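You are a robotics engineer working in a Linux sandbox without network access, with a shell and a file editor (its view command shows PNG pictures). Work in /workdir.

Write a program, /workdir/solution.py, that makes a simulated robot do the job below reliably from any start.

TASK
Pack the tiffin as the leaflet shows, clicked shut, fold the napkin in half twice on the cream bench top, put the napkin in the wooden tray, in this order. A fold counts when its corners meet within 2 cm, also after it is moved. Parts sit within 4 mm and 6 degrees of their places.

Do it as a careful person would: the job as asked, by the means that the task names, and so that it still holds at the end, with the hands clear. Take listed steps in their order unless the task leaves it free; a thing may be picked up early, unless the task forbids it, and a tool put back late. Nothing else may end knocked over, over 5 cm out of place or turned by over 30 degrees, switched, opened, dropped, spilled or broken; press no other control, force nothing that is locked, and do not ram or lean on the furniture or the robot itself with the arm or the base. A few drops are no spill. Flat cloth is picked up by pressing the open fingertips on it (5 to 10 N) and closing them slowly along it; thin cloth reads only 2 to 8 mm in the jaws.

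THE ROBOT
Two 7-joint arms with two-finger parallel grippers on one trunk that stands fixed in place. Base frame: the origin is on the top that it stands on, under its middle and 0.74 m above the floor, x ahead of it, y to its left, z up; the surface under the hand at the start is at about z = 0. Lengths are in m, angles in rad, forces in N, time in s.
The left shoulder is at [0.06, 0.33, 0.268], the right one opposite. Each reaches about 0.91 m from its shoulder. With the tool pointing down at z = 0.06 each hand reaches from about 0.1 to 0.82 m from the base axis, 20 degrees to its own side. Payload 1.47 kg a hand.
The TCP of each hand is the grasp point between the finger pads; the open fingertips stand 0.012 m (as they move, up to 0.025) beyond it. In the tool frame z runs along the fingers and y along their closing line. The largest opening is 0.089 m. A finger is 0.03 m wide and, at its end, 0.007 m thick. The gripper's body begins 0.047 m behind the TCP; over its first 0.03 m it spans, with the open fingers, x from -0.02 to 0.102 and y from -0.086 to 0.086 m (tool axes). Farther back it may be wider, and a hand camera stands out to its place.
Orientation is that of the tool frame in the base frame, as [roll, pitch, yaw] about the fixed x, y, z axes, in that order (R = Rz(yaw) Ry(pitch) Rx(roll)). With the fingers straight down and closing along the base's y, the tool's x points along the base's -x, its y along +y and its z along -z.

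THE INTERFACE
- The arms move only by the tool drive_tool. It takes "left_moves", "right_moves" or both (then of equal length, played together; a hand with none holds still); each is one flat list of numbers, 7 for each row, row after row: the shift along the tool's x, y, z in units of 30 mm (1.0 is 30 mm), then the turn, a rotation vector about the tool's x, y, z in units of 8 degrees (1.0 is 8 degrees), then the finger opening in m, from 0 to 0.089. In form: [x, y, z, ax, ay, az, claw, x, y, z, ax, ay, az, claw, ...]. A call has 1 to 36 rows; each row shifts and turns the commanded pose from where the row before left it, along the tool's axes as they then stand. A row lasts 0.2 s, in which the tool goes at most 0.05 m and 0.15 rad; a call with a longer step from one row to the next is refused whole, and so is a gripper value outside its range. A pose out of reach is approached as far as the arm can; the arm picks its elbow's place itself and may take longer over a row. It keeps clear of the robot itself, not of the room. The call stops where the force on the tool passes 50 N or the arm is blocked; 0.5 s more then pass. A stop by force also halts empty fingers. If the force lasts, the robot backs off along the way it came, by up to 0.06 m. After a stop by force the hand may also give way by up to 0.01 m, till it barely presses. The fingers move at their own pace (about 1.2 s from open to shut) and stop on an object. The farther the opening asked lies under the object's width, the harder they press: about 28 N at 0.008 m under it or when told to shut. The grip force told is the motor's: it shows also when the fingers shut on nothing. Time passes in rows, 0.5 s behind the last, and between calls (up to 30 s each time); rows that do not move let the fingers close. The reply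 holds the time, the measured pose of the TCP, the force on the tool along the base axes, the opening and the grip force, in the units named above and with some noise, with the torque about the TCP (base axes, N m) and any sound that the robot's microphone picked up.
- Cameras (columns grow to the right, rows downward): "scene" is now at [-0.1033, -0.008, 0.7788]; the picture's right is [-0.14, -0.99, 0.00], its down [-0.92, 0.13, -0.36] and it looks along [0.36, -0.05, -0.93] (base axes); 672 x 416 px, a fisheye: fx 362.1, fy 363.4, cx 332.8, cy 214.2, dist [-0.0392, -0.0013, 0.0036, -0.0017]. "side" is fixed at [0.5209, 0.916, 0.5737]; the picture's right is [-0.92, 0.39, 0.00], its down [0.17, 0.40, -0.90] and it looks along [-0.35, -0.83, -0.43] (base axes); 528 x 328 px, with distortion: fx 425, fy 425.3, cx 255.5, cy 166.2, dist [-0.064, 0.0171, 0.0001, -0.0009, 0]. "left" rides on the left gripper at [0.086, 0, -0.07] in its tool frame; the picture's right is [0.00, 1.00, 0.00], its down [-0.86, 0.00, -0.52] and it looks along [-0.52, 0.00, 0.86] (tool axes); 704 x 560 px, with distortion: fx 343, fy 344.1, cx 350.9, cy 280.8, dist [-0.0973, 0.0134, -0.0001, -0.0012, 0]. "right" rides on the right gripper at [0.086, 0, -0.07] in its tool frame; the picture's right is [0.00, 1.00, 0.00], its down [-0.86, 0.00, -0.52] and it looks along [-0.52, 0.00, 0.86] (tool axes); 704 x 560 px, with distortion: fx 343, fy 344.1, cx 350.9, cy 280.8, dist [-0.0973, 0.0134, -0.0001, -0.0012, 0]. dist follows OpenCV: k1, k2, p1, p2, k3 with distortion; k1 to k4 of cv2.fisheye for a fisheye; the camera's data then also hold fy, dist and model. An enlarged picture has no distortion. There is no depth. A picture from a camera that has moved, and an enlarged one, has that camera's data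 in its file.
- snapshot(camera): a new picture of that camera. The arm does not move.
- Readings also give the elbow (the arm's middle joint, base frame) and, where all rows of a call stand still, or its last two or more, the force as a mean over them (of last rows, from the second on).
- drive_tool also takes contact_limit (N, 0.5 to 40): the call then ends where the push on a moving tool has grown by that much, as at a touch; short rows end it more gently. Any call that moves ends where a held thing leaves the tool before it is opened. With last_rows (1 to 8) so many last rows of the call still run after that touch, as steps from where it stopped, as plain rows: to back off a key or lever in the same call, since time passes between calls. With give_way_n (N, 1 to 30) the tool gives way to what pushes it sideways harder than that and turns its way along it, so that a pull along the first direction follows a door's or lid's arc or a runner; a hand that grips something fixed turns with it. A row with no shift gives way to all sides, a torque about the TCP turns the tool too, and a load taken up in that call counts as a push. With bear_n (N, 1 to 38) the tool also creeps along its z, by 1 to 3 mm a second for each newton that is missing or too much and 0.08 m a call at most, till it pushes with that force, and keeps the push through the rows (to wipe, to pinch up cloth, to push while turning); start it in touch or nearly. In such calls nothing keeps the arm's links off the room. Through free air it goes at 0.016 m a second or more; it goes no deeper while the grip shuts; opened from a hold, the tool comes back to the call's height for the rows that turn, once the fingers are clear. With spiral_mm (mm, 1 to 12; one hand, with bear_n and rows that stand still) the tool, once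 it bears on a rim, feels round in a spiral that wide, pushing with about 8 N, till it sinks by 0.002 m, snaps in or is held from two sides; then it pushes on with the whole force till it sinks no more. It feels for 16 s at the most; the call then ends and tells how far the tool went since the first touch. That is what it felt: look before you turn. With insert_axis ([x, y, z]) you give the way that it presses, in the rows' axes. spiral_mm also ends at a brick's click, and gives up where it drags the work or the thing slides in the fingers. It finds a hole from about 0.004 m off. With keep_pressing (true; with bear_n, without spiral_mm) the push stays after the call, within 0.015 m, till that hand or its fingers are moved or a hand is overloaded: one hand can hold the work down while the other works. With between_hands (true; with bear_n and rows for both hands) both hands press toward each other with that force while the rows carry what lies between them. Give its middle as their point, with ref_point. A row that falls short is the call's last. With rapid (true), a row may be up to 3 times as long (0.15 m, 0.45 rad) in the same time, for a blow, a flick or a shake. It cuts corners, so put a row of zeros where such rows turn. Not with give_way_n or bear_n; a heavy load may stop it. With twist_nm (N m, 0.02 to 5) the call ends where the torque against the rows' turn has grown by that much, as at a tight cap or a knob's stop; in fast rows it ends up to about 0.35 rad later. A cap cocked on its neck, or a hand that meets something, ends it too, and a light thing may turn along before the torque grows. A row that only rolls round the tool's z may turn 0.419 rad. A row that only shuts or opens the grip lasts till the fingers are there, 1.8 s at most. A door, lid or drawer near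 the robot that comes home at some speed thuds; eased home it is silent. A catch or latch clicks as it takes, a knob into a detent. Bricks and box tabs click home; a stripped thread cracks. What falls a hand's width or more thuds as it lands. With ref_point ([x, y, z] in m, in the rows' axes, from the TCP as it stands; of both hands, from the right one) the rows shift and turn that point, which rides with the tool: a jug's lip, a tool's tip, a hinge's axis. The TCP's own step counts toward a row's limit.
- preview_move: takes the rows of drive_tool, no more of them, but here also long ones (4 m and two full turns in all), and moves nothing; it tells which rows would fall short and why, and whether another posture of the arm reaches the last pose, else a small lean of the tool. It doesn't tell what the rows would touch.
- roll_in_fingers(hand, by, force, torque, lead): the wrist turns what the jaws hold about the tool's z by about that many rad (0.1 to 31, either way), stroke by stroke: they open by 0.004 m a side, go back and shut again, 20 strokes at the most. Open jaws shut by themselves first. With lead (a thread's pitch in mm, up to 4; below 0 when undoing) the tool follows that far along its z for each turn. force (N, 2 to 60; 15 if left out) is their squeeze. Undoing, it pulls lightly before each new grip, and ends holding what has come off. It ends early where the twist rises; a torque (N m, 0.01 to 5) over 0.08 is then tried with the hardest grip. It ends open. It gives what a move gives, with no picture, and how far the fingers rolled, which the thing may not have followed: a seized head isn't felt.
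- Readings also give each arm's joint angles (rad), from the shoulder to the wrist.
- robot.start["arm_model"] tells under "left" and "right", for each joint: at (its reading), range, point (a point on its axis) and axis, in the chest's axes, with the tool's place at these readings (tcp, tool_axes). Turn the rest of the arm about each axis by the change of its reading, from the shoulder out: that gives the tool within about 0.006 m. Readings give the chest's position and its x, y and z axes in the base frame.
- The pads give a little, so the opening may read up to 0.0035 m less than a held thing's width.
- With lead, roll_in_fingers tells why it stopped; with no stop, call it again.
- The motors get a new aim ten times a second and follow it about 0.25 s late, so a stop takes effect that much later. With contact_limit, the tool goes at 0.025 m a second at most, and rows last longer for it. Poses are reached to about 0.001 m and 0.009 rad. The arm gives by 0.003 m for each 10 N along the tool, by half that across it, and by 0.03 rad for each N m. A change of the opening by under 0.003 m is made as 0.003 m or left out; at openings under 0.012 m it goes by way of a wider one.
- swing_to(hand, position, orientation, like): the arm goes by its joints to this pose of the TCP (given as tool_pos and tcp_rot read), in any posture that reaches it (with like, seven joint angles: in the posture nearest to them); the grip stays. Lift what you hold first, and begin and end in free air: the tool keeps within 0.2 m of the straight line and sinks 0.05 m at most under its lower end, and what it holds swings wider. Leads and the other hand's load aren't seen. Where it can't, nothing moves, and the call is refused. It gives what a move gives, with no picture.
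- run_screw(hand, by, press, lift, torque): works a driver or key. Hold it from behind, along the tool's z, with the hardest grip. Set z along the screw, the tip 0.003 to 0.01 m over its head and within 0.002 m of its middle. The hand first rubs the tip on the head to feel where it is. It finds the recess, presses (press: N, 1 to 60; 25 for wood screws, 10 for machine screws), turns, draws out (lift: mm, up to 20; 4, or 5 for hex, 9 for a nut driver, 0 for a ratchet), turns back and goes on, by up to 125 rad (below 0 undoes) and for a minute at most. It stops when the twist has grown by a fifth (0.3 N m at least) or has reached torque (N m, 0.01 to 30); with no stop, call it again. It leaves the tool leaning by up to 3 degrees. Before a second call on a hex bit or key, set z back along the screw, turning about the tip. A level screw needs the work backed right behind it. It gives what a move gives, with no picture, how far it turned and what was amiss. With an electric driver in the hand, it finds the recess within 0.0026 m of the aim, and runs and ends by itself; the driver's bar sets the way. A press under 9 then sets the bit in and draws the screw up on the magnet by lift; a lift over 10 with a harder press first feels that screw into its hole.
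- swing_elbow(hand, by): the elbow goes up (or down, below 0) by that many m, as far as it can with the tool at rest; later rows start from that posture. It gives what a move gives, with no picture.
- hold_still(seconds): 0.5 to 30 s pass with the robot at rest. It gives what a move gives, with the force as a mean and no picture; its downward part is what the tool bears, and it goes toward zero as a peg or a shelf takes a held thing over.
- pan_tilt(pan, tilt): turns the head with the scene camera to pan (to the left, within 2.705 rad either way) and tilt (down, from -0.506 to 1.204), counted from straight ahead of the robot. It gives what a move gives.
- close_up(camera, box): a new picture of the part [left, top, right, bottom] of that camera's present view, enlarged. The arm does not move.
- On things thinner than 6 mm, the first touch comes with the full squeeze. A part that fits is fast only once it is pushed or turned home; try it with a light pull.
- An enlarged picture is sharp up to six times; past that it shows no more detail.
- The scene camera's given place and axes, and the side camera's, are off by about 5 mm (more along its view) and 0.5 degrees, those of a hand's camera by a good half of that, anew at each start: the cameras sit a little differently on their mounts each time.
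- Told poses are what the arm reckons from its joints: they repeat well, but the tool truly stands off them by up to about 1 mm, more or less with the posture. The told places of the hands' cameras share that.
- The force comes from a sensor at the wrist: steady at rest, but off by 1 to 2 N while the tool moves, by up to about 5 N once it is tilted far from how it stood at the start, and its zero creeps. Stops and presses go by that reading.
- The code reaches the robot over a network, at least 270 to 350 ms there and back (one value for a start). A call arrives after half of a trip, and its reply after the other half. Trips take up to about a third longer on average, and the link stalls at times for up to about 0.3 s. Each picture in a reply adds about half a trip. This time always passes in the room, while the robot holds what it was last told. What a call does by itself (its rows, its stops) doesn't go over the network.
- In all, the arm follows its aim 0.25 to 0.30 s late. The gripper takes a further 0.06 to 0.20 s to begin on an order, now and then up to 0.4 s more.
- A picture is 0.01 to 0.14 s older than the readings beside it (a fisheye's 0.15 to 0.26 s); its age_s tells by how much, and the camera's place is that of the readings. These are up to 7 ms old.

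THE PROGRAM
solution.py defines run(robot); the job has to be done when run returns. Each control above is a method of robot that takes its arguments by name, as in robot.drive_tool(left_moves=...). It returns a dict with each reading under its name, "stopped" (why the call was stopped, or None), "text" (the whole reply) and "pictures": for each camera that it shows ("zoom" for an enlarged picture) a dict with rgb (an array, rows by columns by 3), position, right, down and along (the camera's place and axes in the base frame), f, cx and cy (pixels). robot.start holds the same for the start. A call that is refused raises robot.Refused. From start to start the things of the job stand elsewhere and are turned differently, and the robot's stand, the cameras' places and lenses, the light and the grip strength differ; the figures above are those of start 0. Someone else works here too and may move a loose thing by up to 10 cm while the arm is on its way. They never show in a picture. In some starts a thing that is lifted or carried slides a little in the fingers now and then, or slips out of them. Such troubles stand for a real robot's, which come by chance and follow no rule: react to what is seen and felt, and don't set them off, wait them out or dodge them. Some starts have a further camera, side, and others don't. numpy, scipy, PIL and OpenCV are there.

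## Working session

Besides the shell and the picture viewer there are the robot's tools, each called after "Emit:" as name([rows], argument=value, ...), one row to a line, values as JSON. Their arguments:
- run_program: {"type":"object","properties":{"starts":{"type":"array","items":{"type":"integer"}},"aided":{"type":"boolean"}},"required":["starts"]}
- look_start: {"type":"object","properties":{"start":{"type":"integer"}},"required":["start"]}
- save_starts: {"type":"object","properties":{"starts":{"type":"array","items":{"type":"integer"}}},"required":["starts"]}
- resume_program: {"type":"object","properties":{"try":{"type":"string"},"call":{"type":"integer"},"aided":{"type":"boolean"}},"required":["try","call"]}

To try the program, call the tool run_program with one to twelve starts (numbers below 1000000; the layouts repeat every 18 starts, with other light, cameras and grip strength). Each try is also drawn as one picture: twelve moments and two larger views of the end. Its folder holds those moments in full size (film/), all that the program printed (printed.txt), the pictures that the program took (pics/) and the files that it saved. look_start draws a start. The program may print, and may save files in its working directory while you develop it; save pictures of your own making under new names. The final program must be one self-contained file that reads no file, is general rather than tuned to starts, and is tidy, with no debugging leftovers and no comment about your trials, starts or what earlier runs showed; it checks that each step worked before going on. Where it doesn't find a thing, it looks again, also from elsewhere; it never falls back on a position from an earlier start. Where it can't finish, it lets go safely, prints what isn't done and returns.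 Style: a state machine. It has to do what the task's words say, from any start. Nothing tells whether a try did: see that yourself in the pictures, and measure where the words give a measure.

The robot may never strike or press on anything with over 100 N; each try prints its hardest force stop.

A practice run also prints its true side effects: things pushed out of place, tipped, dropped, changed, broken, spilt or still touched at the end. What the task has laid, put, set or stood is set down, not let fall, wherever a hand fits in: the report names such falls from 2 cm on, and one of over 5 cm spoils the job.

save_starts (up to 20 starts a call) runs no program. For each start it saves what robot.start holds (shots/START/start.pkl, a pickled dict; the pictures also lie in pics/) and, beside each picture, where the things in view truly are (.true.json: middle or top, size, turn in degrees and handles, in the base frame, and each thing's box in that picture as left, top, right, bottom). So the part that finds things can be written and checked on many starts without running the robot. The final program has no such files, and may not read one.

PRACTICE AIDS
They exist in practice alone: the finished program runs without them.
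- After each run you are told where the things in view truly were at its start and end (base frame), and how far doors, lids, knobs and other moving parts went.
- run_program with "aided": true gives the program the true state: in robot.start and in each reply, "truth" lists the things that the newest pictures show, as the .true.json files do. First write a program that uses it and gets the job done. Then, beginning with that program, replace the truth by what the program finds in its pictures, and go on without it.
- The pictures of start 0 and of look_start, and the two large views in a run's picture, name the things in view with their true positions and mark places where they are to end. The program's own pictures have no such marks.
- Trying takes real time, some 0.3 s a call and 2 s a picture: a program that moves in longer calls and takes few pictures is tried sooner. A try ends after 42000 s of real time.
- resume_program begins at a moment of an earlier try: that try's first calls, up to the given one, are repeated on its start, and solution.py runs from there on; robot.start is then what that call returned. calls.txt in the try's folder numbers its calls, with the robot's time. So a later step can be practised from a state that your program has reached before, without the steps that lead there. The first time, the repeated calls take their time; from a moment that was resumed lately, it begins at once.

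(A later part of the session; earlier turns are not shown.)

```bash
cd /workdir && cat src/25_shapes.py src/35_eyes.py src/40_find.py src/42_things.py
```

```text
# ------------------------------------------------------ the things' shapes

LEAFLET_HALF, LEAFLET_LENGTH, LEAFLET_LEAN, LEAFLET_TOP = 0.21, 0.3, 30 * DEG, 0.266
TRAY_HALF, TRAY_WALL, TRAY_TOP, TRAY_FLOOR = 0.113, 0.008, 0.022, 0.005
BOARD_HALF, BOARD_TOP = np.array([0.17, 0.125]), 0.009
POSTS, POST_RADIUS, POST_SHOULDER, POST_TOP = vector([0.0507, -0.0507], 0), 0.0048, 0.142, 0.153
SALT_RING, SLOT, SLOT_TOP = vector(0, -0.0785), vector(0.0744, 0), 0.035
TIN_RADIUS, TIN_PITCH = 0.0435, 0.036
BAR_HALF, LOOP_HALF, LOOP_TOP, LOOP_RADIUS = np.array([0.061, 0.009, 0.0058]), 0.035, 0.036, 0.0044
LYING = shift(0.01 * Z) @ turn(X, 99 * DEG)
BOWL, BOWL_SIZE, HOLDER_FLOOR, HOLDER_TOP = 0.093 * Z, np.array([0.0104, 0.0135, 0.0135]), 0.013, 0.045
STANDING = 0.005, 0.005, 1e-5, 1e-5, 1e-5, 0.05

# Hue (middle and spread, degrees), then the ranges of saturation and brightness, beside the bench's white.
COLOURS = {'yellow': (42, 14, 0.45, 1, 0.1, 9), 'green': (110, 54, 0.25, 1, 0.05, 9), 'red': (3, 22, 0.3, 1, 0.1, 9),
           'blue': (218, 24, 0.22, 1, 0.05, 9), 'orange': (22, 12, 0.3, 1, 0.3, 9), 'pale': (0, 180, 0, 0.22, 0.3, 9),
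           'black': (0, 180, 0, 1, 0, 0.4), 'steel': (0, 180, 0, 0.4, 0.25, 9),
           'board': (50, 8, 0.28, 0.75, 0.4, 9), 'wood': (31, 9, 0.33, 0.72, 0.25, 9)}


def has_colour(colours, white, name):
    hue, spread, dull, vivid, dark, bright = COLOURS[name]
    hsv = cv2.cvtColor((colours / white).astype(np.float32).reshape(-1, 1, 3), cv2.COLOR_RGB2HSV)
    h, s, v = np.moveaxis(hsv.reshape(colours.shape), -1, 0)
    return (abs(wrap((h - hue) * DEG)) <= spread * DEG) & (s >= dull) & (s <= vivid) & (v >= dark) & (v <= bright)


def leaflet_shape(eye):
    """The sheet's edges and its printed frame; the origin is the middle of its foot, x runs behind it."""
    up = vector(np.sin(LEAFLET_LEAN), 0, np.cos(LEAFLET_LEAN))
    rows = [lines(np.outer(np.linspace(-0.2, 0.2, 30), Y) + rise * up, Y) for rise in (0, 0.097, 0.1845, 0.2715, 0.3)]
    columns = [lines(np.outer(np.linspace(low, 0.27, 20), up) + aside * Y, up)
               for aside, low in ((-0.21, 0.01), (-0.101, 0.1), (0, 0.1), (0.101, 0.01), (0.21, 0.01))]
    return np.vstack(rows + columns) + [0, 0, 0.004, 0, 0, 0, 0]


def straight_sides(half_x, half_y, height):
    outline = rectangle(height * Z, half_x, half_y, 40)
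    return outline[(abs(outline[:, 0]) < half_x - 0.02) | (abs(outline[:, 1]) < half_y - 0.02)]


def board_shape(eye):
    return straight_sides(*BOARD_HALF, BOARD_TOP)


def tray_shape(eye):
    return straight_sides(TRAY_HALF, TRAY_HALF, TRAY_TOP)


def carrier_shape(eye, stack=0.0):
    """The carrier, with tins up to this height."""
    found = [circle(0.058, 0.004 * Z), circle(0.023, SALT_RING + 0.011 * Z), rectangle(SLOT + SLOT_TOP * Z, 0.0055, 0.011, 5)]
    for post in POSTS:
        found += [rod(eye, post + np.outer(np.linspace(0.015, POST_SHOULDER - 0.003, 25), Z), POST_RADIUS)]
    if stack:
        return np.vstack([unscreened(eye, np.vstack(found), TIN_RADIUS, 0 * Z, stack),
                          can(eye, TIN_RADIUS, 0.008 * Z, stack - 0.008)])
    return np.vstack(found + [circle(0.045, 0.007 * Z), circle(0.0405, 0.007 * Z), circle(0.0194, SALT_RING + 0.011 * Z)])

def bench_colour(view):
    """The colour of the brighter, nearly colourless half of the picture."""
    colours = view.rgb[::4, ::4].reshape(-1, 3).astype(float)
    colours = colours[colours.min(1) > 0.6 * colours.max(1)]
    return np.median(colours[colours.sum(1) >= np.median(colours.sum(1))], axis=0)


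class Eyes:
    """Takes pictures, and knows how each camera sits on its mount and tints what it sees."""

    def __init__(self, mover):
        self.mover = mover
        self.mounts = {name: np.zeros(6) for name in ('left', 'right', 'scene')}
        self.whites = {}
        self.plain = {name: self.view(name, mover.robot.start['pictures'][name]) for name in ('left', 'right')}

    def carrier(self, camera):
        return {'left': self.mover.left.pose, 'right': self.mover.right.pose, 'scene': np.eye(4)}[camera]

    def view(self, camera, picture):
        arms = self.mover.left, self.mover.right
        cover = [MAST[:3]] + [arm.body()[:-len(arm.load) or None] for arm in arms]
        load = np.vstack([moved_balls(arm.pose, arm.load) for arm in arms])
        view = View(picture, self.carrier(camera), self.mounts[camera], np.vstack(cover), load)
        view.white = self.whites.setdefault(camera, bench_colour(view))
        return view

    def look(self, camera):
        self.plain[camera] = self.view(camera, self.mover.call('snapshot', camera=camera)['pictures'][camera])
        return self.plain[camera]

    def close_up(self, camera, point, radius):
        """An enlarged picture of the ball around this point."""
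        plain = self.plain[camera]
        point = apply(plain.carrier @ inverse(self.carrier(camera)), point)
        size = np.array(plain.rgb.shape[1::-1])
        half = np.clip(radius * plain.scale(point), 45, size.min() / 2 - 1)
        middle = np.clip(plain.project(point), half, size - half)
        box = [int(value) for value in (*(middle - half), *(middle + half))]
        return self.view(camera, self.mover.call('close_up', camera=camera, box=box)['pictures']['zoom'])

    def aim(self, arm, point, distance=0.3, lean=10 * DEG, yaw=None):
        """Brings the hand's camera over the point, and the other arm out of the way."""
        self.mover.rest(self.mover.other(arm))
        yaw = yaw_of(arm.pose) if yaw is None else yaw
        farther, aside = choices((0, 0.06, 0.12), np.arange(-180, 180, 20) * DEG)
        goals = viewing(point, yaw + aside, distance + farther, lean)
        gaps, postures = self.mover.plan(arm, [goals], arm.opening)
        best = best_of(gaps, np.minimum(gaps, 0.02) - 0.01 * abs(aside) - 0.2 * farther, 'the camera cannot get there')
        self.mover.travel(arm, goals[best], postures[best])

    def look_at(self, arm, point, radius, *manner, **more):
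        self.aim(arm, point, *manner, **more)
        return self.close_up(arm.name, point, radius)


# ---------------------------------------------------------- finding things

BENCH = vector(0.02, -0.75), vector(0.7, 0.75)
ROUND = np.arange(-180, 180, 15) * DEG


def best_fit(views, guesses, reach, merit=lambda sighting: 0.0, step=0.0012, keep=4):
    """Slides each guess to where it fits, refines the likeliest, and gives the best with its merit."""
    merits = np.array([guess.scan(views, reach, step) + merit(guess) for guess in guesses])
    likely = [guesses[i] for i in np.argsort(-merits)[:keep]]
    for guess in likely:
        fit(views, [guess], 2.5 * step)
    return max(((guess, guess.score(views) + merit(guess)) for guess in likely), key=lambda found: found[1],
               default=(None, 0.0))


def colour_map(view, name, low, high, height, pitch):
    """A grid, and on it 1 where the picture has this colour, 0 where not and 0.4 where it shows nothing."""
    grid = level_grid(low, high, height, pitch)
    image, seen = view.flattened(grid)
    return np.where(seen, has_colour(image, view.white, name), 0.4), grid


def colour_share(views, frame, patches):
    """The share of a thing's patches, given in its own frame for each eye, that shows the right colour."""
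    shares = []
    for view in views:
        for points, colour in patches(apply(inverse(frame), view.eye)):
            points = apply(frame, points)
            hits = has_colour(view.colours(points), view.white, colour)[view.sees(points)]
            shares += [min(1.0, 1.4 * hits.mean())] if len(hits) else []
    return np.mean(shares or 0.0)


def distinct(points):
    return [point for i, point in enumerate(points) if all(norm(point - other) > 0.008 for other in points[:i])]


def find_slab(views, shape, colour, half, height):
    """The board or the tray: a rectangle of one colour."""
    def pattern(x, y):
        beyond = np.maximum(abs(x) - half[0], abs(y) - half[1])
        return np.where(beyond < 0, 1.0, -1.0) * (abs(beyond) < 0.03)

    face = [(level_grid(-np.array(half), half, height, 0.01).reshape(-1, 3), colour)]
    guesses = [Sighting(shape, raised(frame, -height)) for view in views
               for _, frame in find_pattern(*colour_map(view, colour, *BENCH, height, 0.005), pattern, 0.26,
                                            np.arange(-90, 90, 4) * DEG)]
    return best_fit(views, guesses, 0.012, lambda guess: colour_share(views, guess.pose, lambda eye: face) - 1, 0.003)


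def find_leaflet(views):
    guesses = []
    for view, yaw in product(views, np.arange(-24, 25, 4) * DEG):
        guesses.append(Sighting(leaflet_shape, upright((0.5, 0), yaw)))
        shifts = level_grid((-0.14, -0.4), (0.14, 0.4), 0, 0.006).reshape(-1, 3)
        guesses[-1].pose = shift(shifts[guesses[-1].scores([view], shifts, 0.003).argmax()]) @ guesses[-1].pose
    return best_fit(views, guesses, 0.009, step=0.003)


def find_carrier(views, room, stack, low, high):
    shape = partial(carrier_shape, stack=stack)
    rings = (stack, [TIN_RADIUS]) if stack else (0.006, [0.058, 0.045, 0.0405])
    middles = distinct([middle for view in views for middle in find_circles(view, low, high, *rings, 25)
                        if room.free_top(middle, ['carrier', 'board'][:1 + bool(stack)]) > 0.02])
    guesses = [Sighting(shape, upright(room.on_ground(middle), yaw), STANDING)
               for middle, yaw in product(middles[:12], np.arange(0, 360, 10) * DEG)]
    return best_fit(views, guesses, 0.006, step=0.002)


# ------------------------------------------------------ the tiffin's parts
# Each has its outline, patches of colour and balls in its own frame, and knows where to guess it in pictures.

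@dataclass
class Hold:
    """Ways to hold a part: tool poses in its frame with their merits, and what the jaws read on it."""
    grasps: np.ndarray
    merits: np.ndarray
    width: float
    slack: float = 0.018


@dataclass
class Part:
    """A round part: its size and colours, where its foot belongs in the carrier, and how it is held."""
    name: str
    radius: float
    height: float
    wall: str
    top: str
    seat: np.ndarray
    tips: np.ndarray    # the middle of the fingertips that hold it
    width: float        # what the jaws read on it
    press: float = 8    # the force that seats it
    base: str = None    # the part that it closes
    spread = STANDING
    loose = (0.003, 0.003, 0.001, 0.03, 0.03, 1e-5)
    symmetry, beside = ROUND, None

    @property
    def balls(self):
        size = min(self.height / 2, 0.008)
        around = (self.radius - size) * towards(np.linspace(0, 2 * np.pi, int(3 * self.radius / size)))
        layers = [around + z * Z for z in np.linspace(size, self.height - size, int(self.height / size / 1.5))]
        core = min(self.height / 2, self.radius)
        return np.vstack([balls_at(np.vstack(layers), size), [0, 0, core, core]])

    def tubes(self, frame):
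        hollow = self.radius - 0.002 if self.radius == TIN_RADIUS else -1
        return [tube(apply(frame, self.height * Z), self.radius, hollow)]

    def shape(self, eye):
        if self.name != 'cover':
            return can(eye, self.radius, 0.002 * Z, self.height - 0.002)
        return np.vstack([circle(self.radius, 0.006 * Z), can(eye, self.width / 2, 0.02 * Z, 0.006)])

    def patches(self, eye):
        around = towards(heading(eye) + np.linspace(-0.6, 0.6, 7))
        wall = np.vstack([self.radius * around + share * self.height * Z for share in (0.4, 0.65)])
        top = self.height * Z + self.radius * np.vstack([share * around for share in (-0.2, 0.2, 0.6)])
        shows_wall = self.wall and norm(eye[:2]) - self.radius > 0.2 * eye[2]
        return [(top, self.top), (wall, self.wall)][:1 + bool(shows_wall)]

    def guesses(self, views, room, low, high):
        rim = BOARD_TOP / 2 + (0.006 if self.name == 'cover' else self.height)
        middles = distinct([middle for view in views for middle in find_circles(view, low, high, rim, [self.radius], 7)])
        return [shift(room.on_ground(middle)) for middle in middles]

    def hold(self):
        """A tin by its rim, the others across their middle."""
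        sides, pitches = ((0, np.pi), (0,)) if self.tips[1] else ((0,), (0, -10, 10, -20))
        yaw, side, pitch = choices(ROUND, sides, np.array(pitches) * DEG)
        grasps = turn(Z, yaw) @ shift(self.tips) @ pointing(side, pitch)
        return Hold(by_tips(grasps, self.width), -0.03 * abs(pitch), self.width)


class Handle:
    """The origin lies in the middle of the bar's underside; x runs along the bar and z into the loop."""
    name, seat, press, base = 'handle', POST_SHOULDER * Z, 32, None
    spread, loose = (0.005, 0.005, 0.002, 0.06, 0.06, 0.05), (0.003, 0.003, 0.003, 0.08, 0.05, 0.05)
    symmetry, beside = np.array([0, np.pi]), None
    bend = towards(np.linspace(0, np.pi / 2, 5))[:, :2] * 0.01 + (LOOP_HALF - 0.01, LOOP_TOP - 0.01)
    half = np.vstack([(LOOP_HALF, 0.018), (LOOP_HALF, 0.022), bend, np.c_[[0.02, 0.014, 0.008, 0.003], [LOOP_TOP] * 4]])
    loop = np.insert(np.vstack([half, half[::-1] * [-1, 1]]), 1, 0, axis=1)
    balls = np.vstack([balls_at(vector(np.linspace(-0.053, 0.053, 12), 0, BAR_HALF[2]), 0.009),
                       balls_at(loop, LOOP_RADIUS)])

    def tubes(self, frame):
        return [tube(ball[:3] + ball[3] * Z, ball[3], height=0.03)
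                for ball in moved_balls(frame, self.balls[[0, 2, 4, 7, 9, 11, 13, 16, 19, 22, 25, 28, 31]])]

    def shape(self, eye):
        return np.vstack([block(eye, BAR_HALF[2] * Z, BAR_HALF), rod(eye, self.loop, LOOP_RADIUS)])

    def patches(self, eye):
        return [(self.balls[:12, :3], 'black'), (self.loop, 'black')]

    def guesses(self, views, room, low, high):
        """Lying or standing, also with one end on the board."""
        def pattern(x, y):
            beyond = np.maximum(abs(x) - BAR_HALF[0], abs(y) - 0.007)
            return np.where(beyond < 0, 1.0, -1.0) * ((beyond < 0) | (beyond > 0.012))

        for view in views:
            for _, bar in find_pattern(*colour_map(view, 'black', low, high, 0.014, 0.002), pattern, 0.085,
                                       np.arange(0, 180, 5) * DEG, 2):
                for frame, posture, aside in product((bar, bar @ turn(Z, np.pi)), (LYING, np.eye(4)), (0, 0.01)):
                    ends = np.array([room.on_ground(apply(frame, (end * BAR_HALF[0], aside, 0))) for end in (-1, 1)])
                    slope = turn(Y, (ends[0, 2] - ends[1, 2]) / (2 * BAR_HALF[0]))
                    yield upright(ends.mean(0), yaw_of(frame)) @ slope @ posture

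    def hold(self):
        """Standing, by the top of its loop, with the fingertips just over the bar."""
        grasps = shift(0.013 * Z) @ pointing(self.symmetry)
        return Hold(by_tips(grasps, 2 * LOOP_RADIUS), np.zeros(2), 2 * LOOP_RADIUS, 0.022)

    def by_end(self):
        """Lying, by one end of its bar."""
        end, side, lean = choices((1, -1), (0, np.pi), np.arange(-45, 46, 15) * DEG)
        tips = vector(end * 0.056, 0.0095 * abs(np.sin(lean)) - 0.0045, BAR_HALF[2])
        grasps = shift(tips) @ turn(X, -np.pi / 2) @ pointing(side, lean)
        return Hold(by_tips(grasps, 2 * BAR_HALF[2]), -0.015 * abs(lean), 2 * BAR_HALF[2], 0.016)

    def by_legs(self):
        """Lying, across both legs of its loop, with the camera on the loop's side."""
        pitch, width = np.array([90, 84]) * DEG, 2 * (LOOP_HALF + LOOP_RADIUS)
        grasps = shift(0.028 * Z) @ pointing(-np.pi / 2, pitch) @ shift(0.004 * Z)
        return Hold(by_tips(grasps, width), np.array([0, -0.005]), width, OPEN - width)


class Spoon:
    """The origin is the end of the stem; z runs to the bowl and x into its dome."""
    name, seat, press, base = 'spoon', SLOT + 0.004 * Z, 4, None
    spread, loose = (0.005, 0.005, 0.001, 0.02, 0.02, 0.2), (0.001, 0.003, 0.003, 0.05, 0.005, 0.01)
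    symmetry, beside = np.array([np.pi]), vector(-0.025, 0, 0.042)
    balls = np.vstack([balls_at(np.outer(np.arange(0.006, 0.08, 0.01), Z), 0.006), [0, 0, BOWL[2], 0.0135]])

    def tubes(self, frame):
        return [tube(apply(frame, 0.032 * Z), 0.015), tube(apply(frame, BOWL + 0.014 * Z), 0.014)]

    def shape(self, eye):
        rise, angles = np.linspace(0.036, 0.078, 15), np.linspace(0, 2 * np.pi, 33)
        ray = unit((eye - BOWL) / BOWL_SIZE)
        aside = unit(np.cross(ray, Z))
        contour = BOWL_SIZE * (np.outer(np.cos(angles), aside) + np.outer(np.sin(angles), np.cross(ray, aside)))
        dome = lines(BOWL + contour, np.gradient(contour, axis=0))[contour[:, 0] > 0]
        rim = BOWL_SIZE * vector(0, np.cos(angles), np.sin(angles))
        rim = lines(BOWL + rim, np.gradient(rim, axis=0))[(eye[0] < 0) | (rim @ ray > 0)]
        stem = [lines(vector(-0.0011 * side * np.sign(eye[0] * eye[1]), side * (0.0065 - 0.019 * rise), rise), Z)
                for side in (1, -1)]
        return np.vstack([dome, rim, *stem])

    def patches(self, eye):
        return [(BOWL + 0.004 * np.array([X, X + Y, X - Y, X + Z, X - Z]), 'steel')]

    def guesses(self, views, room, low, high):
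        """Upright in the holder on the board."""
        shifts = apply(turn_of(room.board), level_grid(-BOARD_HALF, BOARD_HALF, 0, 0.002).reshape(-1, 3))
        for yaw in np.arange(4) * np.pi / 2:
            probe = Sighting(self.shape, room.board @ upright(HOLDER_FLOOR * Z, yaw))
            for best in distinct(shifts[np.argsort(-probe.scores(views, shifts, 0.001))[:60]]):
                yield shift(best) @ probe.pose

    def hold(self):
        """By the flats of its stem, from the side."""
        yaw, pitch = choices((np.pi / 2, -np.pi / 2), np.array([55, 45, 65]) * DEG)
        grasps = shift(0.057 * Z) @ pointing(yaw, pitch) @ shift(0.009 * Z)
        return Hold(by_tips(grasps, 0), -0.01 * abs(pitch - 55 * DEG), 0.002, 0.016)


def tin(colour, top, level):
    return Part(colour + ' tin', TIN_RADIUS, 0.04, colour, top, (0.005 + level * TIN_PITCH) * Z,
                vector(0, 0.0405, 0.025), 0.006)


HANDLE, SPOON = Handle(), Spoon()
PARTS = [tin('yellow', 'yellow', 0), tin('green', 'pale', 1), tin('red', 'pale', 2),
         Part('salt pot', 0.018, 0.036, 'blue', 'pale', SALT_RING + 0.004 * Z, 0.02 * Z, 0.036),
         Part('pickle pot', 0.018, 0.025, None, 'red', 0.081 * Z, 0.011 * Z, 0.0345),
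         Part('salt lid', 0.021, 0.013, None, 'blue', SALT_RING + 0.031 * Z, 0.003 * Z, 0.0416, 30, 'salt pot'),
         Part('pickle lid', 0.021, 0.013, None, 'orange', 0.097 * Z, 0.003 * Z, 0.0416, 30, 'pickle pot'),
         Part('cover', 0.043, 0.026, None, 'pale', 0.113 * Z, 0.016 * Z, 0.0192), HANDLE, SPOON]
NAMED = {part.name: part for part in PARTS}
```

```bash
cd /workdir && cat src/50_scout.py src/55_pack.py dev/x_common.py dev/x_pack.py dev/e_pack.py
```

```text
# ------------------------------------------------- keeping track of things

class Scout:
    """Finds the things, remembers where they are and tells the room about them."""

    def __init__(self, mover, eyes):
        self.mover, self.eyes, self.room = mover, eyes, mover.room
        self.carrier = None
        self.places, self.seated = {}, {}

    def record(self, part, frame):
        self.places[part.name], self.room.tubes[part.name] = frame, part.tubes(frame)

    def forget(self, part):
        self.places.pop(part.name, None)
        self.room.tubes.pop(part.name, None)

    def record_carrier(self, frame):
        own = [(0.008 * Z, 0.058), (SALT_RING + 0.012 * Z, 0.023), (SLOT + SLOT_TOP * Z, 0.012)]
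        own += [(post + POST_TOP * Z, POST_RADIUS) for post in POSTS]
        self.carrier, self.room.tubes['carrier'] = frame, [tube(apply(frame, top), radius) for top, radius in own]
        for name, seat in self.seated.items():
            self.room.tubes['carrier'] += NAMED[name].tubes(frame @ seat)

    def stack(self):
        return max((part.seat[2] + part.height for part in PARTS[:3] if part.name in self.seated), default=0.0)

    def survey(self, attempt):
        """Finds the board, the tray, the leaflet and the carrier; each attempt looks from elsewhere."""
        mover, room, aside = self.mover, self.room, 0.06 * attempt * (-1) ** attempt
        if not attempt:
            mover.drive({arm: [raised(arm.aim, 0.1)] for arm in mover.arms})
        for arm in mover.arms:
            mover.travel(arm, shift(abs(aside) * (Z * 0.3 - X)) @ REST[arm.name])
        mover.call('pan_tilt', pan=2 * aside, tilt=1.1)
        views = [self.eyes.look(camera) for camera in ('scene', 'left', 'right')]
        found = {'board': find_slab(views, board_shape, 'board', BOARD_HALF, BOARD_TOP),
                 'tray': find_slab(views, tray_shape, 'wood', (TRAY_HALF, TRAY_HALF), TRAY_TOP),
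                 'leaflet': find_leaflet(views)}
        self.note('survey', [round(float(merit), 2) for _, merit in found.values()])
        for name, (sighting, merit) in found.items():
            if merit < 0.2:
                raise Setback(f'the {name} is not to be seen')
            fit(views[1:], [sighting], 0.005)
            setattr(room, name, sighting.pose)
        room.front = apply(room.leaflet, LEAFLET_LENGTH * np.sin(LEAFLET_LEAN) * X)[0] + 0.02
        room.right = min(room.right, room.tray[1, 3] - 0.18)
        self.seek_carrier(views, (0.1, room.tray[1, 3]), (room.leaflet[0, 3], room.board[1, 3]))

    def seek_carrier(self, views, low, high):
        sighting, merit = find_carrier(views, self.room, self.stack(), low, high)
        self.note('carrier', round(float(merit), 2))
        if merit < 0.3:
            raise Setback('the carrier is not to be seen')
        self.record_carrier(sighting.pose)

    def sight_carrier(self):
        return Sighting(partial(carrier_shape, stack=self.stack()), self.carrier, STANDING)

    def find_carrier_again(self, arm):
        """Looks for the carrier far around its last place, and then closely."""
        middle = place_of(self.carrier)
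        for reach, distance in ((0.17, 0.4), (0.03, 0.3)):
            view = self.eyes.look_at(arm, middle + 0.04 * Z, reach + 0.09, distance, yaw=yaw_of(arm.pose) + 0.7)
            self.seek_carrier([view], middle - reach - 0.07, middle + reach + 0.07)
            middle = place_of(self.carrier)

    def calibrate(self):
        """Learns how each hand's camera sits on its mount, from pictures of the carrier from several sides."""
        self.find_carrier_again(self.mover.left)
        sighting = self.sight_carrier()
        for arm, yaws in zip(self.mover.arms, ((-120, 0, 120), (-150, -30))):
            views = [self.eyes.look_at(arm, place_of(self.carrier) + 0.05 * Z, 0.11, distance, lean * DEG, yaw * DEG)
                     for yaw, distance, lean in zip(yaws, (0.26, 0.33, 0.26), (25, 8, 25))]
            mount = self.eyes.mounts[arm.name]
            for reach in (0.006, 0.003):
                mount = fit(views, [sighting], reach, mount)
            self.note('mount', mm(mount), [round(float(sighting.score([view])), 2) for view in views])
            if min(sighting.score([view]) for view in views) < 0.35:
                raise Setback('the pictures of the carrier do not agree')
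            self.eyes.mounts[arm.name], sighting.spread = mount, (1e-5,) * 6
        self.record_carrier(sighting.pose)

    def match(self, part, views, frames, reach, spread=None):
        """The part's pose near one of these, if the pictures show it there."""
        def colours(guess):
            return colour_share(views, guess.pose, part.patches)

        guesses = [Sighting(part.shape, frame, spread or part.spread) for frame in frames]
        sighting, merit = best_fit(views, guesses, reach, colours, max(0.001, reach / 8))
        self.last = sighting and (round(float(merit - colours(sighting)), 2), round(float(colours(sighting)), 2))
        if sighting and colours(sighting) > 0.6 and merit - colours(sighting) > 0.42:
            return sighting.pose
        return None

    def search(self, parts):
        """Looks for these loose parts from ever more places."""
        arm, views = self.mover.left, []
        board, carrier = place_of(self.room.board), place_of(self.carrier)
        stations = [(board - 0.05 * X, -70), (board - 0.05 * X, 20), (board - 0.05 * X, 90), (carrier, 60),
                    (carrier, -60), (board * [0.5, 1, 1], 0), (carrier * [0.5, 1, 1], 0), (board + 0.12 * Y, -120)]
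        for i, (point, yaw) in enumerate(stations):
            self.eyes.aim(arm, point, 0.4, 18 * DEG, yaw * DEG)
            views.append(self.eyes.look(arm.name))
            low, high = np.maximum(point - 0.33, BENCH[0]), np.minimum(point + 0.33, BENCH[1])
            for part in parts if i >= 2 else ():
                if part.name not in self.places:
                    frames = [frame for frame in part.guesses(views[-3:], self.room, low, high)
                              if self.room.free_top(place_of(frame), ['board', 'tray']) > 0.004]
                    frame = self.match(part, views[-3:], frames, 0.01)
                    self.note('find', part, frame, self.last)
                    if frame is not None:
                        self.record(part, frame)
            if all(part.name in self.places for part in parts):
                return
        raise Setback(f'the {next(part.name for part in parts if part.name not in self.places)} is not to be seen')

    def picture_of(self, arm, part, frame):
        balls = moved_balls(frame, part.balls)
        middle = balls[:, :3].mean(0)
        return self.eyes.close_up(arm.name, middle, (norm(balls[:, :3] - middle) + balls[:, 3]).max() + 0.02)

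    def confirm(self, arm, part):
        """Makes sure that the part still stands where it was seen, and measures it anew."""
        old = self.places[part.name]
        frame = self.match(part, [self.picture_of(arm, part, old)], [old], 0.008)
        self.note('confirm', part, frame, self.last)
        if frame is None:
            self.forget(part)
            raise Setback(f'the {part.name} is no longer where it was')
        self.record(part, frame)
        return frame

    def check_carrier(self, arm):
        """Measures the carrier anew. Tells whether it still stands about where it did."""
        view = self.eyes.close_up(arm.name, place_of(self.carrier) + 0.06 * Z, 0.115)
        sighting, merit = best_fit([view], [self.sight_carrier()], 0.006)
        self.note('check', sighting.pose, round(float(merit), 2))
        if merit > 0.35:
            self.record_carrier(sighting.pose)
        return merit > 0.35

    def check_seat(self, arm, part, seat):
        """Tells whether the part sits in this seat of the carrier. If it is near it, its place is noted."""
        self.forget(part)
        if not self.check_carrier(arm):
            self.find_carrier_again(arm)
        home = self.carrier @ seat
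        frame = self.match(part, [self.picture_of(arm, part, home)], [home], 0.006, part.loose)
        self.note('seat', part, frame, self.last, None if frame is None else mm(place_of(inverse(home) @ frame)))
        if frame is None:
            return False
        if apart(frame, home) > 0.0035 or frame[2, 2] < np.cos(6 * DEG):
            self.record(part, frame)
            return False
        self.seated[part.name] = inverse(self.carrier) @ frame
        self.record_carrier(self.carrier)
        return True


# ------------------------------------------------------ packing the tiffin

def backed(frame, distance):
    return frame @ shift(-distance * Z)


@dataclass
class Errand:
    """A part to be brought to one of some poses: swung to a place beside that pose, or else carried level."""
    part: object
    hold: Hold
    goals: np.ndarray
    beside: np.ndarray = None

    @property
    def level(self):
        return self.beside is None


class Packer:
    """Picks the parts up and seats them."""

    def __init__(self, mover, eyes, scout):
        self.mover, self.eyes, self.scout, self.room = mover, eyes, scout, mover.room
        self.held = None
        self.tried = {}

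    def overhead(self, frames):
        """The part's poses raised till it clears everything on the bench."""
        top = max(some[2] for tubes in self.room.tubes.values() for some in tubes)
        return raised(frames, top + 0.025 - frames[..., 2, 3])

    def lifted(self, errand, place):
        return self.overhead(place) if errand.level else raised(place, 0.05)

    def approach(self, errand, goals):
        """The part's last poses on the way to the goals."""
        if errand.level:
            return [self.overhead(goals), goals]
        return [goals @ shift(errand.beside), goals @ shift(errand.beside * Z), goals]

    def plan(self, errand):
        """The arm, the grasp and the posture to begin in; None if there is no way."""
        hold, place, ignore = errand.hold, self.scout.places[errand.part.name], [errand.part.name]
        picks, puts = place @ hold.grasps, errand.goals[:, None] @ hold.grasps
        gaps = [self.room.gap(moved_balls(frames, hand_balls(hold.width + slack)), ignore)
                for frames, slack in ((picks, hold.slack), (puts, 0.01))]
        merits = hold.merits + sum(np.where(gap > 0, np.minimum(gap, 0.012), -np.inf) for gap in gaps)
        merits = merits - 0.002 * abs(wrap(yaw_of(puts) - yaw_of(picks))) - 0.0005 * abs(yaw_of(picks))
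        ranked = np.argsort(-merits, axis=None)[:np.isfinite(merits).sum()]
        for first in range(0, min(len(ranked), 1500), 300):
            goal, grasp = np.divmod(ranked[first:first + 300], len(picks))
            ways = [[backed(picks[grasp], 0.08), picks[grasp], self.lifted(errand, place) @ hold.grasps[grasp]],
                    [frames @ hold.grasps[grasp] for frames in self.approach(errand, errand.goals[goal])]
                    + [backed(puts[goal, grasp], 0.05)]]
            choice = self.mover.choose([sum(ways, [])] if errand.level else ways, hold.width + 0.008,
                                       merits[goal, grasp], ignore)
            if choice:
                return choice[0], hold.grasps[grasp[choice[1]]], choice[2]
        return None

    def take(self, errand, plan=None):
        """Picks the part up in a way that suits the errand. Gives the arm."""
        mover, scout, part, width = self.mover, self.scout, errand.part, errand.hold.width
        plan = plan or self.plan(errand)
        if not plan:
            raise Setback(f'the hands find no way to move the {part.name}')
        arm, grasp, posture = plan
        self.note('plan', arm.name, round(yaw_of(scout.places[part.name] @ grasp) / DEG), np.round(posture, 1))
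        mover.rest(mover.other(arm))
        mover.travel(arm, backed(scout.places[part.name] @ grasp, 0.08), posture)
        mover.grip(arm, width + errand.hold.slack)
        mover.go(arm, backed(scout.confirm(arm, part) @ grasp, 0.04), step=0.02)
        place = scout.confirm(arm, part)
        mover.go(arm, backed(place @ grasp, 0.04))
        mover.feel(arm, place @ grasp, 5, 0.004)
        if apart(arm.pose, place @ grasp) > 0.005:
            raise Setback(f'the fingers met something on the way to the {part.name}')
        mover.grip(arm, max(width - 0.009, 0))
        self.note('grip', arm.width, np.round(1000 * (place_of(arm.pose) - place_of(place @ grasp)), 1), np.round(arm.force, 1))
        if not max(width - 0.004, 0.001) < arm.width < width + 0.003:
            raise Setback(f'the fingers did not get the {part.name}')
        self.grasp(arm, part, place)
        scout.forget(part)
        mover.lift(arm, 0.02, step=0.007)
        mover.go(arm, self.lifted(errand, place) @ inverse(self.held), step=0.02)
        return arm

    def grasp(self, arm, part, frame):
        self.held = inverse(arm.pose) @ frame
        arm.load = moved_balls(self.held, part.balls)

    def measure_held(self, arm, part):
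        """Sees how the part sits in the fingers now."""
        frame = arm.pose @ self.held
        view = self.scout.picture_of(arm, part, frame)
        sighting, merit = best_fit([view], [Sighting(part.shape, frame, part.loose, held=True)], 0.004, step=0.001)
        self.note('held', np.round(1000 * (place_of(sighting.pose) - place_of(frame)), 1), np.round(spin_of(sighting.pose @ inverse(frame)) / DEG, 1), round(float(merit), 2))
        if merit > 0.3:
            self.grasp(arm, part, sighting.pose)

    def carry(self, arm, errand):
        """Brings the held part near the first goal that the arm can follow down. Gives its number."""
        way = [frames @ inverse(self.held) for frames in self.approach(errand, errand.goals)]
        load, arm.load = arm.load, arm.load[:0]
        gaps, postures = self.mover.plan(arm, [arm.aim] * errand.level + way, arm.width + 0.008,
                                         posture=arm.joints if errand.level else None)
        arm.load = load
        merits = np.minimum(gaps, 0.012) - 0.002 * abs(wrap(yaw_of(way[0]) - yaw_of(arm.aim)))
        best = best_of(gaps, merits, f'the arm cannot bring the {errand.part.name} there')
        if errand.level:
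            self.mover.go(arm, way[0][best], step=0.03)
        else:
            self.mover.travel(arm, way[0][best], postures[best])
        return best

    def let_go(self, arm):
        self.mover.grip(arm, min(max(arm.width + 0.01, 0.012), OPEN))
        arm.load, self.held = arm.load[:0], None
        self.mover.go(arm, backed(arm.aim, 0.05), step=0.015)

    def set_down(self, errand, plan=None):
        """Moves the part to one of the errand's goals on the board. Gives that pose."""
        arm = self.take(errand, plan)
        goal = errand.goals[self.carry(arm, errand)]
        self.measure_held(arm, errand.part)
        self.mover.go(arm, raised(goal, 0.015) @ inverse(self.held), step=0.015)
        self.mover.feel(arm, raised(goal, -0.004) @ inverse(self.held), 3)
        self.note('down', mm(place_of(arm.pose @ self.held) - place_of(goal)))
        self.let_go(arm)
        return goal

    def on_board(self, yaws):
        x, y, yaw = choices((0.03, -0.03, 0.09), (-0.05, 0.03), yaws)
        return self.room.board @ upright(vector(x, y, BOARD_TOP), yaw)

    def stand_handle(self):
        """Sets the lying handle on the board so steeply that it tips onto its bar."""
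        lean = shift(0.004 * Z) @ turn(X, 25 * DEG)
        errand = Errand(HANDLE, HANDLE.by_legs(), self.on_board(ROUND[::2]) @ lean, vector(0, 0.02, 0.04))
        plan = self.plan(errand)
        if not plan:
            lying = self.on_board(np.arange(0, 181, 30) * DEG) @ LYING
            self.scout.record(HANDLE, self.set_down(Errand(HANDLE, HANDLE.by_end(), lying, 0.04 * Y)))
        self.scout.record(HANDLE, self.set_down(errand, plan) @ inverse(lean))

    def seats(self, part):
        middle = part.seat.copy()
        if part.base:
            middle[:2] = self.scout.seated[part.base][:2, 3]
        return upright(middle, part.symmetry)

    def errand(self, part):
        return Errand(part, part.hold(), self.scout.carrier @ self.seats(part), part.beside)

    def line_up(self, arm, part):
        """Brings the held part over its seat, as both are seen now. Gives the seat."""
        mover, scout = self.mover, self.scout
        for _ in range(3):
            errand = self.errand(part)
            seat = self.tried[part.name] = self.seats(part)[self.carry(arm, errand)]
            if errand.level:
                mover.go(arm, arm.aim @ shift(-0.04 * X))
            if scout.check_carrier(arm):
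                self.measure_held(arm, part)
                way = self.approach(errand, scout.carrier @ seat)[:-1]
                mover.go(arm, *[frame @ inverse(self.held) for frame in way], step=0.015)
                return seat
            mover.lift(arm, 0.1)
            scout.seek_carrier([self.eyes.look(arm.name)], *(place_of(scout.carrier) + side for side in (-0.2, 0.2)))
        raise Setback('the carrier is not to be seen')

    def press_home(self, arm, part, goal):
        """Lowers the tool to the goal, feels for the fit if the part lands on a rim, and presses."""
        mover = self.mover
        if not mover.feel(arm, raised(goal, 0.014), 6, 0.005):
            mover.feel(arm, raised(goal, -0.004), 4)
        high = arm.pose[2, 3] - goal[2, 3]
        self.note('touch', round(high * 1000, 1), np.round(arm.force, 1))
        if high > 0.04:
            raise Setback(f'the {part.name} met something on its way down')
        press = {'bear_n': part.press, 'insert_axis': (-arm.aim[2, :3]).tolist()}
        if high > 0.0025:
            mover.rows({arm: [(arm.aim, arm.opening)] * 3}, spiral_mm=4, **press)
            self.note('spiral', mm(place_of(arm.pose) - place_of(goal)), text=True)
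        mover.rows({arm: [(arm.aim, arm.opening)] * 8}, **press)
        self.note('pressed', np.round(1000 * (place_of(arm.pose) - place_of(goal)), 1), np.round(arm.force, 1), mover.heard)
        return arm.pose[2, 3] - goal[2, 3] < 0.003

    def pack(self, part):
        """Takes the part to its seat, and sees that it sits there."""
        mover, scout = self.mover, self.scout
        if part.name not in scout.places and part.name in self.tried:
            scout.find_carrier_again(mover.left)
            if scout.check_seat(mover.left, part, self.tried[part.name]):
                return
        if part.name not in scout.places:
            scout.search([part])
        if part is HANDLE and scout.places[part.name][2, 2] < 0.9:
            self.stand_handle()
        arm = self.take(self.errand(part))
        seat = self.line_up(arm, part)
        home = self.press_home(arm, part, scout.carrier @ seat @ inverse(self.held))
        self.let_go(arm)
        mover.go(arm, self.overhead(arm.aim))
        if not (scout.check_seat(arm, part, seat) and home):
            raise Setback(f'the {part.name} does not sit in its place')

import os
np.set_printoptions(precision=3, suppress=True, linewidth=200)
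class Spy:
    def __init__(self, m, robot):
        self.t = {t['name']: t for t in robot.start.get('truth', [])}; self.m = m; call = m.call; self.n = 0
        def spy(control, **kw):
            self.n += 1; r = call(control, **kw)
            for t in r.get('truth', []): self.t[t['name']] = t
            if 'time_s' in r: self.time = r['time_s']
            self.text = r['text']
            return r
        m.call = spy
    def corners(self, cam='scene'):
        self.m.call('snapshot', camera=cam); return np.array(self.t['napkin']['own_corners'])
def spread(c): return norm(c[:, None] - c).max()
def mm(x): return np.round(np.array(x) * 1000).astype(int).tolist()
START = int(os.getcwd().split('start')[-1]) if 'start' in os.getcwd() else 0
def room_from_truth(room, t, packed=True):
    k = t['tiffin carrier']; C = upright([*k['centre'][:2], 0], k['yaw']*DEG) @ shift([-0.011, 0.022, 0])
    f = lambda x, y: tuple(apply(C, [x, y, 0])[:2])
    T = lambda x, y, r, z: tube((*f(x, y), z), r)
    room.tubes['carrier'] = [T(0, 0, 0.058, 0.008), T(0, -0.0785, 0.023, 0.012), T(0.0744, 0, 0.013, 0.037), T(0.0507, 0, 0.007, 0.155), T(-0.0507, 0, 0.007, 0.155)]
    room.tubes['tiffin'] = [T(0, 0, 0.06, 0.185), T(0, -0.0785, 0.023, 0.045), T(0.0744, 0, 0.015, 0.125)]
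    k = t['napkin tray']; room.tray = upright([*k['top'][:2], 0], k['yaw']*DEG)
    k = t.get('yellow chopping board', {'centre': [0.3, 0.525], 'yaw': -90}); room.board = upright([*k['centre'][:2], 0], (k['yaw']+90)*DEG)
    k = t['leaflet']; room.leaflet = upright([*k['centre'][:2], 0], (k['yaw']+90)*DEG) @ shift([-0.0965, 0, 0])
    room.right = min(-0.44, room.tray[1, 3] - 0.18); room.front = t['cream bench top']['top'][0] + 0.38
    return C
def why(m, arm, goals, width, ignore=(), partner=NOBODY):
    goals = in_pieces([goals], 0.1, 0.6)[0]; out = []
    for swing in (0, 1, -1):
        joints = arm.seeds(goals[0][None], swing)
        for n, g in enumerate(goals):
            joints, ok = arm.solve(g[None], joints)
            if not ok[0]: out.append(f'ik@{n}/{len(goals)} {np.round(joints[0], 1)}'); break
            column, upper, fore, _, hand = arm.balls(joints[0], width); links = np.vstack([upper, fore])
            terms = dict(hand=m.room.gap(hand, ignore), links=m.room.gap(links) - 0.01, self=ball_gap(hand, np.vstack([column, upper, MAST])) - 0.012, mast=ball_gap(links, MAST) - 0.015, fore=ball_gap(fore, column) + 0.01, partner=ball_gap(np.vstack([links, hand]), partner) - 0.016)
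            k = min(terms, key=terms.get)
            if terms[k] < 0: out.append(f'{k}{mm(terms[k])}@{n}/{len(goals)}'); break
        else: return 'ok'
    return ','.join(out)
def setup(robot):
    m = Mover(robot); s = Spy(m, robot); e = Eyes(m); f = Folder(m, e)
    room_from_truth(m.room, s.t)
    def note(*a):
        c = s.corners() if a[0] in ('back', 'over', 'done', 'done2', 'hung', 'done3') else None
        if c is not None:
            c = apply(inverse(f.sheet), c)
            if a[0] in ('hung', 'done3'): c = c - c.mean(0)
        print(*a, *([] if c is None else [str(mm(c)).replace(' ', '')]), *([mm(spread(c))] if a[0] in ('done2', 'done3') else []), end='\n' if a[0] in ('done', 'done2', 'done3') else '; ')
        return c
    f.note = note
    return m, s, e, f

import pickle, traceback, time
def setup2(robot):
    m = Mover(robot); s = Spy(m, robot); e = Eyes(m); k = Scout(m, e); p = Packer(m, e, k)
    log = open('log.txt', 'a')
    def true_carrier():
        t = s.t['tiffin carrier']; return upright([*t['centre'][:2], t['foot_top_z'][0]], t['yaw'] * DEG) @ shift([-0.011, 0.022, 0])
    def note(tag, *a, text=False):
        a = list(a)
        try:
            if tag in ('find', 'confirm', 'seat'):
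                part, frame = a[:2]; t = s.t[{'cover': 'steel cover', 'handle': 'carrying handle', 'spoon': 'tiffin spoon'}.get(part.name, part.name)]
                if frame is not None:
                    own = {'handle': 0.0185 * Z, 'spoon': (0.005, 0, 0.053)}.get(part.name) if part.name in ('handle', 'spoon') else part.height / 2 * Z
                    frame = mm(apply(frame, own) - t['centre'])
                a[:2] = part.name, frame
                if tag == 'seat': a += ['true', mm(apply(inverse(true_carrier()), t['centre']) - part.seat), t['tilt']]
            if tag == 'check': d = inverse(true_carrier()) @ a[0]; a[0] = (mm(place_of(d)[:2]), round(float(yaw_of(d) / DEG), 1))
        except KeyError: a = [x.name if hasattr(x, 'name') else mm(place_of(x)) if getattr(x, 'shape', 0) == (4, 4) else x for x in a]
        print(f'{getattr(s, "time", 0):.0f}', tag, *a, *([s.text[:300].replace('\n', '|')] if text else []), file=log, flush=True)
    k.note = p.note = note
    return m, s, e, k, p, note
def save(m, e, k, p, tag):
    pickle.dump(dict(room=m.room.__dict__, mounts=e.mounts, whites=e.whites, carrier=k.carrier, places=k.places, seated=k.seated), open(f'state_{tag}.pkl', 'wb'))
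def restore(m, e, k, path):
    d = pickle.load(open(path, 'rb')); m.room.__dict__.update(d['room']); e.mounts, e.whites = d['mounts'], d['whites']; k.carrier, k.places, k.seated = d['carrier'], d['places'], d['seated']

def attempt(m, p, note, name, job, tries=3):
    for i in range(tries):
        try:
            m.heard = ''; job(i); return True
        except Setback as why:
            note('SETBACK', name, why, m.heard); print('SETBACK', name, why)
            try:
                for arm in m.arms:
                    if len(arm.load) or arm.width < 0.08: p.let_go(arm)
                    if arm.pose[2, 3] < 0.2: m.lift(arm, 0.1)
            except Setback as why: note('recover', why)
    return False
def run(robot):
    m, s, e, k, p, note = setup2(robot)
    try:
        jobs = [('survey', k.survey), ('calibrate', lambda i: k.calibrate()), ('search', lambda i: k.search(PARTS[::-1]))]
        jobs += [(part.name, lambda i, part=part: p.pack(part)) for part in PARTS]
        for name, job in jobs:
            if not attempt(m, p, note, name, job, 2 if name in ('handle', 'spoon') else 3): break
            note('DONE', name, 'call', s.n); save(m, e, k, p, name.replace(' ', '_'))
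    except Exception: print(traceback.format_exc()[-500:])
```

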